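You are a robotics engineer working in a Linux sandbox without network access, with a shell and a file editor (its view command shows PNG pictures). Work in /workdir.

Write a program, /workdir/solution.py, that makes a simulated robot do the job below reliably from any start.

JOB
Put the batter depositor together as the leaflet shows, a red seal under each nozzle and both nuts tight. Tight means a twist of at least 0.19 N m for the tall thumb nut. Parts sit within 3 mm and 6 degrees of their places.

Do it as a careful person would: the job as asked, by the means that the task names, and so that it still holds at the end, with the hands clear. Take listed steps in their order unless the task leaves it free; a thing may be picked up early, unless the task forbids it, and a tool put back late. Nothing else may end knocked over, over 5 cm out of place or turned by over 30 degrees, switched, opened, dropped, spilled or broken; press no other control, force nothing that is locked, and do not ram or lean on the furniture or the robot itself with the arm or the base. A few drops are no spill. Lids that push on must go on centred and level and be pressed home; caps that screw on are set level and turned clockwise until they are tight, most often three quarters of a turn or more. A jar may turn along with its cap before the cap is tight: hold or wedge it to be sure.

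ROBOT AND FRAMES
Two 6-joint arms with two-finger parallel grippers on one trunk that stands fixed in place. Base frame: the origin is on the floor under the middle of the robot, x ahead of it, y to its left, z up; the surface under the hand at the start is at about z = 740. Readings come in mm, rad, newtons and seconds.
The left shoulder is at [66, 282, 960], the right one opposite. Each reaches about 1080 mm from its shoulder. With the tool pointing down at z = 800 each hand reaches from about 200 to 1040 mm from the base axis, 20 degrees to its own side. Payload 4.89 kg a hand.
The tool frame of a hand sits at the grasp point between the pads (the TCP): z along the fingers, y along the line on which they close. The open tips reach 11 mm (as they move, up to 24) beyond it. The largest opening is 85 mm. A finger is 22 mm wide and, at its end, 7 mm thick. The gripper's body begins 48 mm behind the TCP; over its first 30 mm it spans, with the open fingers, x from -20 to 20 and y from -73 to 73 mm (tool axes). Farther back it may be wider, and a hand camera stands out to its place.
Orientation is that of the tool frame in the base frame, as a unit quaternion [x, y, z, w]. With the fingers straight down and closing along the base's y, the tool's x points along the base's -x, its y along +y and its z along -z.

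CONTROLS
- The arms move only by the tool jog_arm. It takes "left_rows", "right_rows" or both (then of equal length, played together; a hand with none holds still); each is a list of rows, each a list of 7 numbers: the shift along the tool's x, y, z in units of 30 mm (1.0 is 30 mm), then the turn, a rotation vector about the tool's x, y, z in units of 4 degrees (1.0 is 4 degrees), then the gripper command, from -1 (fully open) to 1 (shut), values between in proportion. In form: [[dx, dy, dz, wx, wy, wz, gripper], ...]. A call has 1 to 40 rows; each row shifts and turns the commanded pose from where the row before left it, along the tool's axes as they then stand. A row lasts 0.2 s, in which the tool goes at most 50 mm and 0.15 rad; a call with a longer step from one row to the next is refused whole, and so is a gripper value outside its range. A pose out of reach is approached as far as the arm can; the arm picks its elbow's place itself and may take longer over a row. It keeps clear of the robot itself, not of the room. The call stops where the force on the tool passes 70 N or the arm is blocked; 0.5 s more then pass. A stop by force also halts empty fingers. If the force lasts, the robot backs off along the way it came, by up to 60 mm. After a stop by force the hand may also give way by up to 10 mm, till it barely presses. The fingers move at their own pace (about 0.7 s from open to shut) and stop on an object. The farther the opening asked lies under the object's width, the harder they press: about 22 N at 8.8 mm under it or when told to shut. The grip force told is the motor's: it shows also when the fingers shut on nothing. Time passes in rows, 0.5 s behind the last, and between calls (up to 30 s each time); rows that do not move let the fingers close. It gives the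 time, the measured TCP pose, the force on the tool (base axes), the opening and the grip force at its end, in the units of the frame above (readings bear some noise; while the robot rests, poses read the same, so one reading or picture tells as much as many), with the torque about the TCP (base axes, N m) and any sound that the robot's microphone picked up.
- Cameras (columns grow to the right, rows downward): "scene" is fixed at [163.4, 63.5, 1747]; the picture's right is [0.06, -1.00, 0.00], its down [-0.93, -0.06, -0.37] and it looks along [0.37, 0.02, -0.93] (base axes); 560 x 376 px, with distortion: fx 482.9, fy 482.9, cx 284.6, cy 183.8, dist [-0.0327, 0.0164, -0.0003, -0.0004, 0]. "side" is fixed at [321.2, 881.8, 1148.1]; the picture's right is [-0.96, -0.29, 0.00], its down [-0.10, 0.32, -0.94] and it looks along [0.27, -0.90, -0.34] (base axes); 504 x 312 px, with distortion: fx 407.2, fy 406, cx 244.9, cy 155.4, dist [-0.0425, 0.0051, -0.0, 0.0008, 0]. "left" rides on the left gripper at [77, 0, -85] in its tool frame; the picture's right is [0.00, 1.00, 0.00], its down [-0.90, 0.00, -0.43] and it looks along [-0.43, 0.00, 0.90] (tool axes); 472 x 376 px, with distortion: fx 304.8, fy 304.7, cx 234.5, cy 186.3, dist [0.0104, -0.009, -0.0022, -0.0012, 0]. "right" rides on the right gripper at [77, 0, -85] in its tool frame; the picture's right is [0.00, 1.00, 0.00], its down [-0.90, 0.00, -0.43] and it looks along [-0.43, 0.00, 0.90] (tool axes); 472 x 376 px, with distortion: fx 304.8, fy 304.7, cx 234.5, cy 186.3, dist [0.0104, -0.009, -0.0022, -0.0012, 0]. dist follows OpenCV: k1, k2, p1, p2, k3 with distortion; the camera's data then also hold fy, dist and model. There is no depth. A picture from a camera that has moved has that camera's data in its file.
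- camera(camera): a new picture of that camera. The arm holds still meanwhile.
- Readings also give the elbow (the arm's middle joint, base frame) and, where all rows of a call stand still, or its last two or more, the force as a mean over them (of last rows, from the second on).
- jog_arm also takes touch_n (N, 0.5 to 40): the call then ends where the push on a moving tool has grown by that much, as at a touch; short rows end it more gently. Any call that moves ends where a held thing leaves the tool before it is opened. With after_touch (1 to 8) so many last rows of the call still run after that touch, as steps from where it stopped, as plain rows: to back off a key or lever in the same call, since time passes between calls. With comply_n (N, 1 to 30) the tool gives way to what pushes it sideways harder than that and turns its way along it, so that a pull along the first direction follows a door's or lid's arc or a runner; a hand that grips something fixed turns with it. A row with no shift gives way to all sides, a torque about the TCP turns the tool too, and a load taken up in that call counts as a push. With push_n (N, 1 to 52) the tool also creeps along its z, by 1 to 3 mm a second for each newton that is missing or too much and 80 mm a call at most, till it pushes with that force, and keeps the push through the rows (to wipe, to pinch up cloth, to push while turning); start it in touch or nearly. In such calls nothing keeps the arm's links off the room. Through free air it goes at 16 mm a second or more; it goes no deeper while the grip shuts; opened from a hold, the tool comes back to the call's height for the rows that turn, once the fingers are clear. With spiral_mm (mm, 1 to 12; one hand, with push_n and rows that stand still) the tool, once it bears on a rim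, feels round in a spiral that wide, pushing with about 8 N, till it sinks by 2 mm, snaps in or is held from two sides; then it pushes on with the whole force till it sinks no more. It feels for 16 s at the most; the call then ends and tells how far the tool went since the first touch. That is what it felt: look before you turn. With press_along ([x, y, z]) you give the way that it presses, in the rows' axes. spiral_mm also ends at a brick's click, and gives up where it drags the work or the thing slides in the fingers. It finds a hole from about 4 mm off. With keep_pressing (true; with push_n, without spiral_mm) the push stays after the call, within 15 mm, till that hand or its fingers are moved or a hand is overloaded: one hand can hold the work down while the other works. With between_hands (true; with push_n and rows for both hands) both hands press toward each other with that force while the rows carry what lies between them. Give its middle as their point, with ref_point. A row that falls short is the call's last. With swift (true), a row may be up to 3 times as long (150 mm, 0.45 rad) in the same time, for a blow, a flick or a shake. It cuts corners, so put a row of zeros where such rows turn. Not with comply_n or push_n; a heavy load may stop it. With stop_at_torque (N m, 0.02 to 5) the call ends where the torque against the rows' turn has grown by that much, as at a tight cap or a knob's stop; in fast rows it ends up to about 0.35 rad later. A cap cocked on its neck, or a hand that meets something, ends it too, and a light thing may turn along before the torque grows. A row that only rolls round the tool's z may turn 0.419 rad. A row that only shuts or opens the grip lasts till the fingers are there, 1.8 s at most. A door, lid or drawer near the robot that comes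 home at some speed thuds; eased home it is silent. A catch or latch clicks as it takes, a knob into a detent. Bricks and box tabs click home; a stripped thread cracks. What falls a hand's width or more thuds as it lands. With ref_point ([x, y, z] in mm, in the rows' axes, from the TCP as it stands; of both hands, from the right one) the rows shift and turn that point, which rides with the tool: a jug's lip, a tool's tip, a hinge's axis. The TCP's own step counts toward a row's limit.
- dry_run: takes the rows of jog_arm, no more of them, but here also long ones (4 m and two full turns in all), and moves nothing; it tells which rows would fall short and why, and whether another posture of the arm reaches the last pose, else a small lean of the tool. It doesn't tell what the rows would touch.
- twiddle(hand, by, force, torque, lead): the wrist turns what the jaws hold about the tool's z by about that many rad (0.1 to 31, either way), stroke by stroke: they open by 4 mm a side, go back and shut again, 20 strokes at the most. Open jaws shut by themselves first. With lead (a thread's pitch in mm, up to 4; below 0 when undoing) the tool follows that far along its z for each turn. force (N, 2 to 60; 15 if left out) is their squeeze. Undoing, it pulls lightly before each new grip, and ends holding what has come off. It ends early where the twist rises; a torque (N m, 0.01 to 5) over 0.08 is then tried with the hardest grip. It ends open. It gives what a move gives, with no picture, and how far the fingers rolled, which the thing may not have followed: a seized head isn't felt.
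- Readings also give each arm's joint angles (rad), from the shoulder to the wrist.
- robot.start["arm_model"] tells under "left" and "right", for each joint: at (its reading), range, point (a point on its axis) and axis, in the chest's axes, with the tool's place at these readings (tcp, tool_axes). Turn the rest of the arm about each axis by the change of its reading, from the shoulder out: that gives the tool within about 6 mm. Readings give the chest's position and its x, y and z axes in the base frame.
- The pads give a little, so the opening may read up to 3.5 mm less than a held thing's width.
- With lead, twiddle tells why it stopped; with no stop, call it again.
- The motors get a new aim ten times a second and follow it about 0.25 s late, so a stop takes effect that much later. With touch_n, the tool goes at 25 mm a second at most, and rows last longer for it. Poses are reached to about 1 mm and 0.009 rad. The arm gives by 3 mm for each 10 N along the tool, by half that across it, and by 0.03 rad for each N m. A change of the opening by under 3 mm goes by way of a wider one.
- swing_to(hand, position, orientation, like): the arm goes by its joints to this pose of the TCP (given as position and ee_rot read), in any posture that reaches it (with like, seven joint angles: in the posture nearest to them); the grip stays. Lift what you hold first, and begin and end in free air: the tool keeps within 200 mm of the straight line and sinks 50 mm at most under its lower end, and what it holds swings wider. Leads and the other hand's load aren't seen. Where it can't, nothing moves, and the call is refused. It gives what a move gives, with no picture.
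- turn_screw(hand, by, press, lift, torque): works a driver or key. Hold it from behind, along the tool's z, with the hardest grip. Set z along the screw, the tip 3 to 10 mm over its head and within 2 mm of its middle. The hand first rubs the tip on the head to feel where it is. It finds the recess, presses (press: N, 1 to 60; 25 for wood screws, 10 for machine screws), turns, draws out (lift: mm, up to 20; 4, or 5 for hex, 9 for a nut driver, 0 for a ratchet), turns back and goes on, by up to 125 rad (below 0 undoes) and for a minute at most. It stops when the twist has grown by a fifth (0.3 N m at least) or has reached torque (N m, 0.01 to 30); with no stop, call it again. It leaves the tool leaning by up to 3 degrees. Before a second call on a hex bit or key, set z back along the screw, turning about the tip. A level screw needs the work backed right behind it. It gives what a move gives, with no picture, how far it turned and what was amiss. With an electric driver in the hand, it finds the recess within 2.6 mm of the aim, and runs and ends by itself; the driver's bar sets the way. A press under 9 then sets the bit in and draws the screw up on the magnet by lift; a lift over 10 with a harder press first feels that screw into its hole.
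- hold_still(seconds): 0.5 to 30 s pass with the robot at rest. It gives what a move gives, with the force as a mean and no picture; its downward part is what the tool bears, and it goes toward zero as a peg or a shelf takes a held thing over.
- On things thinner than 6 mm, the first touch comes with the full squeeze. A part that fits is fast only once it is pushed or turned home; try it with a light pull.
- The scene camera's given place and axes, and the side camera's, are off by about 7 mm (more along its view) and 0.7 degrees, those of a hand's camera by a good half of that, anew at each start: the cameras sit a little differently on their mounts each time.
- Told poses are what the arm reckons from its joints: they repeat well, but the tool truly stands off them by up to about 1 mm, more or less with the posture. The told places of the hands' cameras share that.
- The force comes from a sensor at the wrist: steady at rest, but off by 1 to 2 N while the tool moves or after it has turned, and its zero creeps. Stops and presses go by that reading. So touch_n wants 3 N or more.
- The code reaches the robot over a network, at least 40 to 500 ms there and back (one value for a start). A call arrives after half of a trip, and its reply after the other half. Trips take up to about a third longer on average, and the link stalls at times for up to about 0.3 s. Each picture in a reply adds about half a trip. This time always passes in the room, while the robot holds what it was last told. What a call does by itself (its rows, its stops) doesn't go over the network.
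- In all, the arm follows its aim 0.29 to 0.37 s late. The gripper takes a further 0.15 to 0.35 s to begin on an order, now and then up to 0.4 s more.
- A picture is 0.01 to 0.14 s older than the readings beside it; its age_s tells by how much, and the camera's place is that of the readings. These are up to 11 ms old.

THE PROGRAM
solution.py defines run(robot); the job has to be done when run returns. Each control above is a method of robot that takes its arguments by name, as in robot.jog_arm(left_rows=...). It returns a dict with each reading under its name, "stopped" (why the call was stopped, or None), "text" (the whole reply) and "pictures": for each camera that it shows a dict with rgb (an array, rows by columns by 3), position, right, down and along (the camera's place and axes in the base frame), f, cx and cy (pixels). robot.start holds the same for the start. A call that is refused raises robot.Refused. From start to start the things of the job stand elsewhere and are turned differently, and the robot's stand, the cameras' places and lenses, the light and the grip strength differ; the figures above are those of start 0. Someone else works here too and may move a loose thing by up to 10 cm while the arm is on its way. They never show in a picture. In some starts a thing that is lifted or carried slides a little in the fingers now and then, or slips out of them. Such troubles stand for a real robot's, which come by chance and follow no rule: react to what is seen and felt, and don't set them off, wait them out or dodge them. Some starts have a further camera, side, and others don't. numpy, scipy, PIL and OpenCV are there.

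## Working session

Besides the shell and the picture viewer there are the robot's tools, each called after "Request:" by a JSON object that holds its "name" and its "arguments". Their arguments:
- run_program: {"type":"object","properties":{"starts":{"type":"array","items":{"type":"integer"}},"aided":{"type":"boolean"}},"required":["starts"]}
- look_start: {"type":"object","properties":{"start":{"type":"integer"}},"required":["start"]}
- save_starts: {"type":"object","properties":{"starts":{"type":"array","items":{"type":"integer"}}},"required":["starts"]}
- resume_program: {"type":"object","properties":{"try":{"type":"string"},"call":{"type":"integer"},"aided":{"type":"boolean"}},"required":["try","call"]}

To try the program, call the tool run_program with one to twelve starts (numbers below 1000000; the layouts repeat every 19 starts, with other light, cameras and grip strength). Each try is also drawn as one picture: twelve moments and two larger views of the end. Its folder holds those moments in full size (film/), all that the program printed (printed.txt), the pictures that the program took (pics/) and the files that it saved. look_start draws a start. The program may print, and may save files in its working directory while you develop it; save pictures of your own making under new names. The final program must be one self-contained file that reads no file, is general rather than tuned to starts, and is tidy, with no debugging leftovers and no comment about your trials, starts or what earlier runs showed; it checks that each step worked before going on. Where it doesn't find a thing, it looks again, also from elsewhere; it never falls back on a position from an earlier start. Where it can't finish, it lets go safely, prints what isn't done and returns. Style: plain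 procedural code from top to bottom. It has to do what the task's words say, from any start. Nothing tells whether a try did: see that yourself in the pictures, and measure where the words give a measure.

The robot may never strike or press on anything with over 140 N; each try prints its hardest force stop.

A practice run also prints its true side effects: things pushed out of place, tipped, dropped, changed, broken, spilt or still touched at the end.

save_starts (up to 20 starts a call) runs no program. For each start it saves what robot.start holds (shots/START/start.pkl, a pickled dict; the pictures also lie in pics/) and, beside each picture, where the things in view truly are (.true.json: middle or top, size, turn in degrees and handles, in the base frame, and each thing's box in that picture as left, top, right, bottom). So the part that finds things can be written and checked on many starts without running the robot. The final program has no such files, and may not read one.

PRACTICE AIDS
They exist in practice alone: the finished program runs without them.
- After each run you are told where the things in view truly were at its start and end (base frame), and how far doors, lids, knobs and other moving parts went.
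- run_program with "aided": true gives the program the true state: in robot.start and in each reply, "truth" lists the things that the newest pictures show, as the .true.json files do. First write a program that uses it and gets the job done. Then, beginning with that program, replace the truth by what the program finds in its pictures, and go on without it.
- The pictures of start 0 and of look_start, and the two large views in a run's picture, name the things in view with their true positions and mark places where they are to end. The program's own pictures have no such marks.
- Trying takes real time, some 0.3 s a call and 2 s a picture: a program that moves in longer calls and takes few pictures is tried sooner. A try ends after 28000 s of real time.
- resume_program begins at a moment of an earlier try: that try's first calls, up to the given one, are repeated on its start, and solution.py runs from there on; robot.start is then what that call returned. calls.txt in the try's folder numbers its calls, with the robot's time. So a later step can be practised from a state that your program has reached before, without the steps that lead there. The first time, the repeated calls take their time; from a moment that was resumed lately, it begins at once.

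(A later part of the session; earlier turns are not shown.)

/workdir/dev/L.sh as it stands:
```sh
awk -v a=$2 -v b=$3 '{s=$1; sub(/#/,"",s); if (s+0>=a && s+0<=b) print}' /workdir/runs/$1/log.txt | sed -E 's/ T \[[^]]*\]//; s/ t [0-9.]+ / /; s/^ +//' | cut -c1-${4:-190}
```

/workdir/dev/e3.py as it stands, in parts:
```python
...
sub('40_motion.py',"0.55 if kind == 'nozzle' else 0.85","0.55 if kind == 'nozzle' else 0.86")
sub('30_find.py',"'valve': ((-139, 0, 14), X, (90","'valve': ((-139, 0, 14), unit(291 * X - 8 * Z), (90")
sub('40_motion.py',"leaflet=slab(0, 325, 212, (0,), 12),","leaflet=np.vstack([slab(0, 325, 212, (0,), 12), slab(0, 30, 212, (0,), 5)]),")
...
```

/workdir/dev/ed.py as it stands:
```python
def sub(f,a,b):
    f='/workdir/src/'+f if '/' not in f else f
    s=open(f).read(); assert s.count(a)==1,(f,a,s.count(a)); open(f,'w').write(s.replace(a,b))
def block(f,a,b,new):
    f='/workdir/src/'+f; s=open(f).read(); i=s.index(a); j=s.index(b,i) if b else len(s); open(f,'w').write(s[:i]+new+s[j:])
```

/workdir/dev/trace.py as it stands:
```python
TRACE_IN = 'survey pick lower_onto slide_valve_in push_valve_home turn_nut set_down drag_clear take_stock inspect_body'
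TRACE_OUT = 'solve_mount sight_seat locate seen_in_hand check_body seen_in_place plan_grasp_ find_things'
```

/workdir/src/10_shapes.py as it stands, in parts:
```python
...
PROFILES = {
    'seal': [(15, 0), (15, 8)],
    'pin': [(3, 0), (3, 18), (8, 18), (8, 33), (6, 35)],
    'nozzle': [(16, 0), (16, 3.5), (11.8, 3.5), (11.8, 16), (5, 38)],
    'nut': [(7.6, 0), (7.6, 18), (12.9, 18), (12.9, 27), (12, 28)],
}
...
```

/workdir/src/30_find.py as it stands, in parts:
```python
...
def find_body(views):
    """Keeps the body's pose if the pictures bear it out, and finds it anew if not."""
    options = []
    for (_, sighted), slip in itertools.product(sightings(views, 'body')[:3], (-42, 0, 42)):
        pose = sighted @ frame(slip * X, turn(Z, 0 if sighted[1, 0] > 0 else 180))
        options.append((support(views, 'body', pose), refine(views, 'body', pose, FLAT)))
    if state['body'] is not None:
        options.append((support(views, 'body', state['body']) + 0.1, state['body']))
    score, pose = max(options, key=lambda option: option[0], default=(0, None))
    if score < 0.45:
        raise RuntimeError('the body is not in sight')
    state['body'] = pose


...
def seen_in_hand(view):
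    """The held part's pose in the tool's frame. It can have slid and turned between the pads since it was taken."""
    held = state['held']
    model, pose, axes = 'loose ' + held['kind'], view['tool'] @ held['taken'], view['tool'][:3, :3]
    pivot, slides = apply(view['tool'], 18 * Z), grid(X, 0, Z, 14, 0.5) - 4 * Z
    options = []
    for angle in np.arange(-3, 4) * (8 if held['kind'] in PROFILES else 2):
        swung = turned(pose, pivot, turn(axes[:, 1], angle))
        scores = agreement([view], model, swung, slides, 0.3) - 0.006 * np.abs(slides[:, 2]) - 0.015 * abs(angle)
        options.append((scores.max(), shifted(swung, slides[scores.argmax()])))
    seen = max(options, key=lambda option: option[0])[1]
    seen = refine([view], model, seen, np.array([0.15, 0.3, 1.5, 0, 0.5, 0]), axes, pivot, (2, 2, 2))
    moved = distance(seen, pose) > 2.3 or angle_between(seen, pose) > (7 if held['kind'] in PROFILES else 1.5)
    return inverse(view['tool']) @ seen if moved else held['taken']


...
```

View /workdir/dev/a.png

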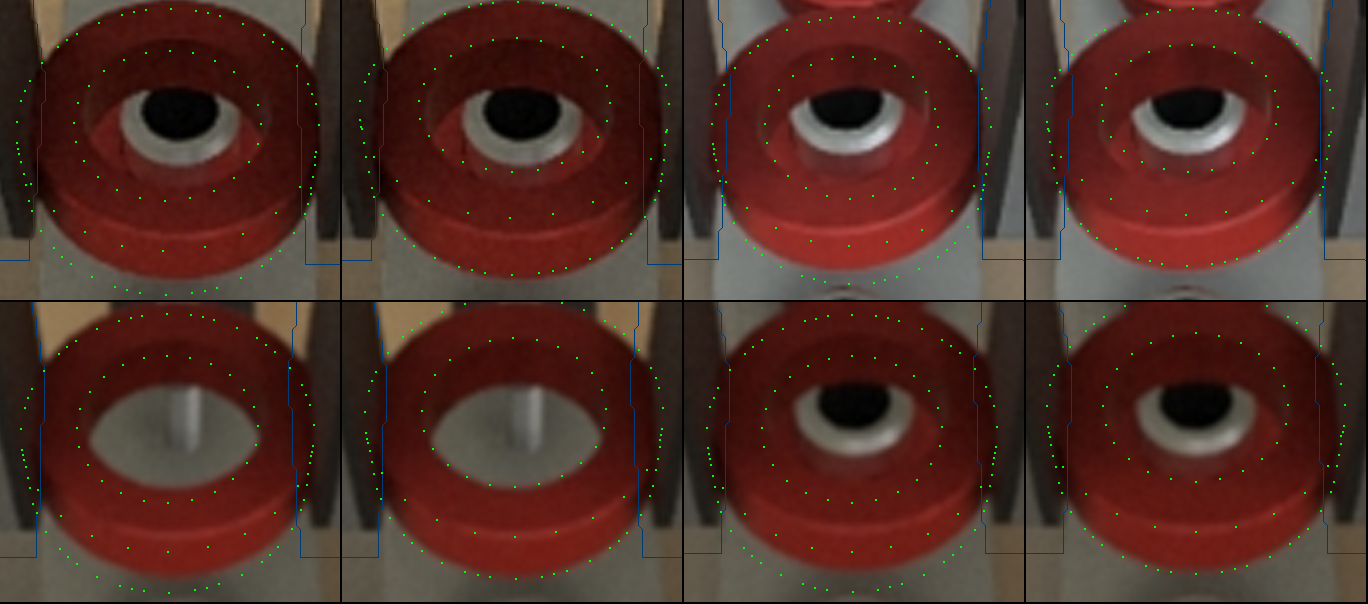

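```bash
cd /workdir/dev; python3 - <<'EOF'
from ed import *
sub('30_find.py',"""    options = []
    for angle in np.arange(-3, 4) * (8 if held['kind'] in PROFILES else 2):
""","""    step, options = {'valve': 2, 'plate': 2, 'seal': 15}.get(held['kind'], 8), []
    for angle in np.arange(-3, 4) * step:
""")
sub('30_find.py',"> (7 if held['kind'] in PROFILES else 1.5)","> 0.75 * step")
EOF
sh L.sh 029_start84 66 100 165 | grep -vE "^#(7[4-9]|8[0-2]|8[5-9]|9[0-2]) "; sh L.sh 029_start85 66 73 165;  sh L.sh 029_start85 81 87 165
```

```text
#66 ~  r 2  <541.0 -333.2 765.7 y88.7 z(-0.4 0.1)v> F [0.1, 0.6, 0.4] w 14.1 37.0 
#66 > slide_valve_in  <0.0 0.0 50.0 y0.0 z(0.0 0.0)>
#67 ~  r 15  <593.0 -187.8 895.9 y89.1 z(0.1 0.2)v> F [0.3, 0.3, -0.7] w 14.1 36.5 
#68 TRUTH slide valve [593.0, -159.0, 884.0] -91.00 tilt 1
#68 seen_in_hand v29 -> <-30.4 -0.0 25.7 y0.0 z(-0.1 0.0)v>
#68 check_body [v29] -> True
#68 sight_seat  <0.0 0.0 50.0 y0.0 z(0.0 0.0)> [-60 50 80] -> <643.7 -127.7 816.0 y89.1 z(0.0 0.1)v>
#69 ~  r 16  <639.0 -419.3 817.0 y89.2 z(0.2 -0.2)v> F [0.5, 0.3, -1.2] w 14.1 37.2 
#70 ~  r 2  <639.5 -411.5 816.2 y89.2 z(0.1 0.4)v> F [0.6, -0.1, -1.5] w 14.1 35.9 
#71 +  r 9 {'touch_n': 4} <639.7 -399.7 816.2 y88.9 z(-0.2 -0.1)v> F [-0.9, -0.1, 0.2] w 14.1 37.5 stopped in row 7 (right hand): TOUCH
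#72 ~  r 2  <639.7 -411.4 818.9 y88.9 z(0.2 -0.1)v> F [0.0, 1.0, -0.5] w 14.1 36.8 
#73 +  r 9 {'touch_n': 4} <639.4 -404.0 819.4 y89.4 z(-0.4 0.2)v> F [0.0, -1.6, -0.6] w 14.1 36.7 stopped in row 6 (right hand): TOUCH
#83 +  r 9 {'touch_n': 4} <639.9 -404.1 810.0 y89.1 z(0.1 0.2)v> F [-0.2, -1.7, -1.0] w 14.1 37.0 stopped in row 5 (right hand): TOUCH
#84 ~  r 2  <638.8 -423.9 815.8 y89.0 z(0.3 -0.2)v> F [-0.1, 0.3, -1.0] w 14.1 36.9 
#84 ! slide_valve_in RuntimeError('the valve does not enter the bore')
#84 > take_stock  valve
#93 TRUTH slide valve [594.0, -159.0, 879.0] -91.00 tilt 2
#93 seen_in_hand v33 -> <-30.6 0.3 30.8 y0.0 z(1.6 0.0)v>
#93 check_body [v33] -> True
#93 sight_seat  <0.0 0.0 50.0 y0.0 z(0.0 0.0)> [-60 50 80] -> <643.9 -127.0 821.9 y89.2 z(-0.0 -1.6)v>
#94 ~  r 16  <639.7 -417.9 821.3 y89.4 z(-0.1 -1.4)v> F [-0.1, 0.0, -0.6] w 14.1 36.2 
#95 ~  r 2  <639.7 -411.0 822.7 y89.4 z(-0.0 -1.9)v> F [-0.3, 0.0, -1.0] w 14.1 36.6 
#96 +  r 9 {'touch_n': 4} <640.0 -387.6 821.7 y88.7 z(-0.1 -1.4)v> F [0.0, -0.5, -0.7] w 14.1 36.7 
#97 +  r 27 {'touch_n': 7} <641.3 -247.8 822.5 y89.2 z(0.3 -1.8)v> F [0.9, -2.0, -6.0] w 14.1 37.4 
#98 ~  r 2  <642.2 -246.7 823.4 y89.2 z(0.3 -1.8)v> F [0.1, 0.5, -0.5] w 26.4 0.1 
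#99 ~  r 5  <641.4 -245.7 873.6 y89.3 z(0.3 -1.8)v> F [0.0, 0.7, -1.0] w 26.4 0.0 
#99 > push_valve_home 
#100 ~  r 12  <640.5 -405.1 988.0 y89.4 z(-0.3 0.0)v> F [0.1, 0.5, 0.2] w 85.1 0.0 
#66 ~  r 2  <494.5 -390.3 766.1 y133.7 z(0.2 -0.3)v> F [-0.2, 0.3, 0.2] w 14.0 42.8 
#66 > slide_valve_in  <0.0 0.0 50.0 y0.0 z(0.0 0.0)>
#67 ~  r 18  <665.9 -190.4 897.4 y90.2 z(0.2 -0.1)v> F [0.6, 0.6, 0.0] w 14.0 42.9 
#68 TRUTH slide valve [666.0, -162.0, 885.0] -90.00 tilt 0
#68 seen_in_hand v29 -> <-30.1 0.0 25.9 y-0.0 z(0.4 0.0)v>
#68 check_body [v29] -> True
#68 sight_seat  <0.0 0.0 50.0 y0.0 z(0.0 0.0)> [-60 50 80] -> <715.4 -129.1 816.7 y90.2 z(0.0 -0.4)v>
#69 ~  r 16  <716.0 -420.4 816.7 y90.2 z(-0.3 -0.8)v> F [0.5, 0.5, -0.2] w 14.0 42.5 
#70 ~  r 2  <716.0 -413.0 816.2 y90.2 z(-0.1 -0.1)v> F [0.3, 0.6, 0.2] w 14.0 42.7 
#71 +  r 9 {'touch_n': 4} <716.1 -390.1 816.9 y90.2 z(0.2 -0.5)v> F [-0.7, 0.0, -1.3] w 14.0 42.8 
#72 +  r 27 {'touch_n': 7} <716.3 -336.3 818.1 y90.3 z(0.1 -0.6)v> F [-0.1, 4.9, 1.6] w 14.0 42.4 stopped in row 13 (right hand): TOUCH
#73 +  r 17 {'touch_n': 15} <716.1 -426.2 815.6 y89.9 z(-0.1 -0.1)v> F [-0.3, -0.4, -0.8] w 14.0 42.6 
#73 ! slide_valve_in RuntimeError('the valve binds in the bore')
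#73 > take_stock  valve
#81 ~  r 20  <665.5 -190.3 896.6 y90.2 z(-0.4 -0.6)v> F [-0.4, -0.5, -0.3] w 14.0 42.5 
#82 TRUTH slide valve [665.0, -162.0, 881.0] -90.00 tilt 1
#82 seen_in_hand v33 -> <-30.2 0.1 28.4 y-0.0 z(0.9 0.0)v>
#82 check_body [v33] -> True
#82 sight_seat  <0.0 0.0 50.0 y0.0 z(0.0 0.0)> [-60 50 80] -> <715.5 -129.1 819.5 y90.2 z(0.0 -0.9)v>
#83 ~  r 16  <717.4 -419.6 818.7 y90.2 z(0.1 -1.1)v> F [-0.2, -0.7, -0.6] w 14.0 43.0 
#84 ~  r 2  <716.2 -412.9 819.8 y90.2 z(0.1 -1.1)v> F [-0.4, -0.6, 0.4] w 14.0 43.2 
#85 +  r 9 {'touch_n': 4} <715.8 -390.4 819.5 y90.2 z(-0.2 -0.5)v> F [-0.1, -0.2, -1.7] w 14.0 43.0 
#86 +  r 28 {'touch_n': 7} <715.6 -319.4 820.9 y90.2 z(0.1 -1.1)v> F [0.1, 2.5, 0.5] w 14.0 43.0 stopped in row 16 (right hand): TOUCH
#87 ~  r 2  <715.9 -320.5 819.7 y90.2 z(0.1 -1.1)v> F [-0.4, 0.5, 0.3] w 26.5 0.0 
```

```bash
cd /workdir && cat dev/build.sh && sh dev/build.sh && wc solution.py && awk 'length>120' solution.py | head && python -c "import solution" && diff -r src src_v5
```

```text
#!/bin/bash
cd /workdir
cat src/[0-9]*.py > solution.py
if [ "$1" = dev ]; then cat $2 dev/trace.py dev/footer.py >> solution.py; fi
python3 -c "import solution"
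 1575 10119 77006 solution.py
diff -r src/10_shapes.py src_v5/10_shapes.py
19d18
< TRUNK = 220.0
190,191c189
<                        + [circle(PIN_HOLE, 12, 3.3, HOLE, count=16)]
<                        + [rectangle(-110, 146, 7.1, 12, GREY, 32, 0), HANDLE]),
---
>                        + [circle(PIN_HOLE, 12, 3.3, HOLE, count=16), rectangle(-110, 146, 7.1, 12, GREY, 32, 0), HANDLE]),
195,196c193
<     'casting': np.vstack([rectangle(-BODY_END, BODY_END, 21.5, DECK, GREY, 8, 8),
<                           rectangle(-132, 132, 58, 3, GREY, 8, 16)]),
---
>     'casting': np.vstack([rectangle(-BODY_END, BODY_END, 21.5, DECK, GREY, 8, 8), rectangle(-132, 132, 58, 3, GREY, 8, 16)]),
diff -r src/30_find.py src_v5/30_find.py
55,56c55
<     rough = [best_match([view], kind, [guess], grid(X, 12, Y, 12, 1.5))
<              for view in views for guess in guesses(view, kind)]
---
>     rough = [best_match([view], kind, [guess], grid(X, 12, Y, 12, 1.5)) for view in views for guess in guesses(view, kind)]
66d64
<     groups = [places[np.linalg.norm(places - place, axis=1) < 14] for place in places]
68c66
<     for group in sorted(groups, key=len, reverse=True):
---
>     for group in sorted((places[np.linalg.norm(places - place, axis=1) < 14] for place in places), key=len, reverse=True):
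96c94
<     places = []
---
>     places = np.zeros((0, 3))
100,101c98,99
<             places += [place for place in blobs(view, tone, height, *patch) if in_sight([rest], place)]
<     return [spot for spot in meeting_places(np.array(places)) if not outlying(spot)][:30]
---
>             places = np.vstack([places, *(place for place in blobs(view, tone, height, *patch) if in_sight([rest], place))])
>     return [spot for spot in meeting_places(places) if not outlying(spot)][:30]
116c114
< def slanted_valves(views):
---
> def slanted_valves(views, kind, known):
118,119c116,117
<     middle, groups = np.array(RESTS['valve'][0]), []
<     for _, pose in sorted(toppled_sightings(views, 'valve'), key=lambda item: -item[0])[:1]:
---
>     middle, groups = np.array(RESTS[kind][0]), []
>     for _, pose in sorted(toppled_sightings(views, kind), key=lambda item: -item[0])[:1]:
126c124
< def slanted_plates(views):
---
> def slanted_plates(views, kind, known):
142,144c140,141
<     slants = [turn(Z, heading(along) + yaw) @ turn(Y, rise - np.degrees(np.arcsin(along[2]))) @ turn(X, roll)
<               for yaw, rise, roll in itertools.product((-2, 0, 2), (-6, -3, 0, 3, 6), range(-70, 71, 10))]
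<     return [[frame(centre, slant) @ frame(-4 * Z) for slant in slants]]
---
>     return [[frame(centre, turn(Z, heading(along) + yaw) @ turn(Y, rise - np.degrees(np.arcsin(along[2]))) @ turn(X, roll))
>              @ frame(-4 * Z) for yaw, rise, roll in itertools.product((-2, 0, 2), (-6, -3, 0, 3, 6), range(-70, 71, 10))]]
151,157c148,150
<     if kind == 'plate':
<         groups, shifts = slanted_plates(views), 5 * CUBE
<     elif kind == 'valve':
<         groups, shifts = slanted_valves(views), CUBE[::9]
<     else:
<         groups, shifts = slanted_rounds(views, kind, known), 3 * CUBE
<     for poses in groups:
---
>     groups, shifts = {'plate': (slanted_plates, 5 * CUBE),
>                       'valve': (slanted_valves, CUBE[::9])}.get(kind, (slanted_rounds, 3 * CUBE))
>     for poses in groups(views, kind, known):
163,164c156
<         new = all(np.linalg.norm(centre - other.mean(axis=0)) > 8 for other in known)
<         if score > LEAST[kind][2] and new and not outlying(centre):
---
>         if score > LEAST[kind][2] and not outlying(centre) and all(np.linalg.norm(centre - other.mean(axis=0)) > 8 for other in known):
252,253c244,245
<     step, options = {'valve': 2, 'plate': 2, 'seal': 15}.get(held['kind'], 8), []
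<     for angle in np.arange(-3, 4) * step:
---
>     options = []
>     for angle in np.arange(-3, 4) * (8 if held['kind'] in PROFILES else 2):
259c251
<     moved = distance(seen, pose) > 2.3 or angle_between(seen, pose) > 0.75 * step
---
>     moved = distance(seen, pose) > 2.3 or angle_between(seen, pose) > (7 if held['kind'] in PROFILES else 1.5)
263,269c255,258
< # What shows that a part is seated: the model, its least score, the freedom of the fit, and how far off it may seem.
< SIGNS = {'valve': ('handle', 0.3, (3, 0.5, 0.3, 0, 0, 0), 3.5),
<          'pin': ('pin', 0.25, (0.6, 0.6, 1.5, 0, 0, 0), 4),
<          'seal': ('loose seal', 0.55, (0.6, 0.6, 1.5, 0, 0, 0), 2),
<          'nozzle': ('nozzle tip', 0.58, (1, 1, 1.5, 0, 0, 0), 2.8),
<          'plate': ('plate', 0.4, (0.5, 0.5, 3, 1, 1, 0.3), 2.5),
<          'nut': ('loose nut', 0.45, (0.6, 0.6, 1.5, 0, 0, 0), 4)}
---
> # What shows that a part is on its seat: the model, its least score, the freedom of the fit, and how far off it may seem.
> SIGNS = {'valve': ('handle', 0.3, (3, 0.5, 0.3, 0, 0, 0), 3.5), 'pin': ('pin', 0.25, (0.6, 0.6, 1.5, 0, 0, 0), 4),
>          'seal': ('loose seal', 0.55, (0.6, 0.6, 1.5, 0, 0, 0), 2), 'nozzle': ('nozzle tip', 0.58, (1, 1, 1.5, 0, 0, 0), 2.8),
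>          'plate': ('plate', 0.4, (0.5, 0.5, 3, 1, 1, 0.3), 2.5), 'nut': ('loose nut', 0.45, (0.6, 0.6, 1.5, 0, 0, 0), 4)}
diff -r src/40_motion.py src_v5/40_motion.py
76,77c76
<     for joint in arm_points(hand, pose)[1:]:
<         gaps.append(min(np.linalg.norm(points - joint, axis=1).min(), joint[2] - TABLE) - 70)
---
>     gaps += [min(np.linalg.norm(points - joint, axis=1).min(), joint[2] - TABLE) - 70 for joint in arm_points(hand, pose)[1:]]
83c82
<     return 150 < stretch < 800 and abs(roll) < 165 and arm_points(hand, pose)[1][0] > TRUNK
---
>     return 150 < stretch < 800 and abs(roll) < 165
259,260c258
<         views = look_around(robot, hand, apply(state['body'], 100 * Z),
<                             [(0, 0, 24, reach), (0, 15, 0, reach), (0, 0, -24, reach)])
---
>         views = look_around(robot, hand, apply(state['body'], 100 * Z), [(0, 0, 24, reach), (0, 15, 0, reach), (0, 0, -24, reach)])
308c306
<     """Pictures of the table, each time from other places. Finds body and leaflet; calibrates the cameras once."""
---
>     """Pictures of the table, each time from other places. Finds the body and the leaflet; calibrates the cameras once."""
diff -r src/50_task.py src_v5/50_task.py
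90c90
<         cost += 80 * sum(distance(grasp, other) < 10 and angle_between(grasp, other) < 25 for other in state['tried'])
---
>         cost += 80 * sum(distance(grasp, other) < 10 and angle_between(grasp, other) < 20 for other in state['blocked'])
130,131c130
<             room = sum(clearance(hand, stop, wide, points) for stop in path)
<             options.append((room - abs(wrapped(lean[0])) / 50, hand, path))
---
>             options.append((sum(clearance(hand, stop, wide, points) for stop in path) - abs(wrapped(lean[0])) / 50, hand, path))
176,177c175
<     state['tried'].append(grasp_pose(kind, pose, approach(kind, pose, yaw, pitch), grip))
<     travel(robot, hand, state['tried'][-1] @ frame(-45 * Z))
---
>     travel(robot, hand, grasp_pose(kind, pose, approach(kind, pose, yaw, pitch), grip) @ frame(-45 * Z))
180c178
<     if score < (0.58 if upright else min(LEAST[kind][1], 0.55)) + 0.12 * outlying(pose[:3, 3]):
---
>     if score < (0.58 if upright else min(LEAST[kind][1], 0.55)):
185,186c183,184
<     touched = feel(robot, hand, grasp, 6, 4)
<     if distance(tool(hand), grasp) > (grip[2] - 3 if touched else 7):
---
>     if feel(robot, hand, grasp, 6, 4) and distance(tool(hand), grasp) > grip[2] - 3:
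>         state['blocked'].append(grasp)
188c186
<         raise RuntimeError(f'the fingers do not get round the {kind}')
---
>         raise RuntimeError(f'the fingers met something beside the {kind}')
231,234c229,230
<     rolls = (0, 48, -48) if kind == 'valve' else (0,)
<     lean = min(itertools.product(range(PITCHES[0], PITCHES[-1] + 1), rolls), key=awry)
<     corners = [[[11 * side, 0, tip_reach(held['width'])], [0, 85 * side, -42]] for side in (1, -1)]
<     ends = np.vstack([load_of(hand), *corners])
---
>     lean = min(itertools.product(range(PITCHES[0], PITCHES[-1] + 1), (0, 48, -48) if kind == 'valve' else (0,)), key=awry)
>     ends = np.vstack([load_of(hand), *([[11 * side, 0, tip_reach(held['width'])], [0, 85 * side, -42]] for side in (1, -1))])
246,247d241
<     if not options:
<         raise RuntimeError(f'the {hand} hand reaches no free spot for the {kind}')
515c509
<                  leaflet=None, things=[], missed=[], tried=[], fitted={}, done=set(), surveys=0, unsure=True)
---
>                  leaflet=None, things=[], missed=[], blocked=[], fitted={}, done=set(), surveys=0, unsure=True)
```

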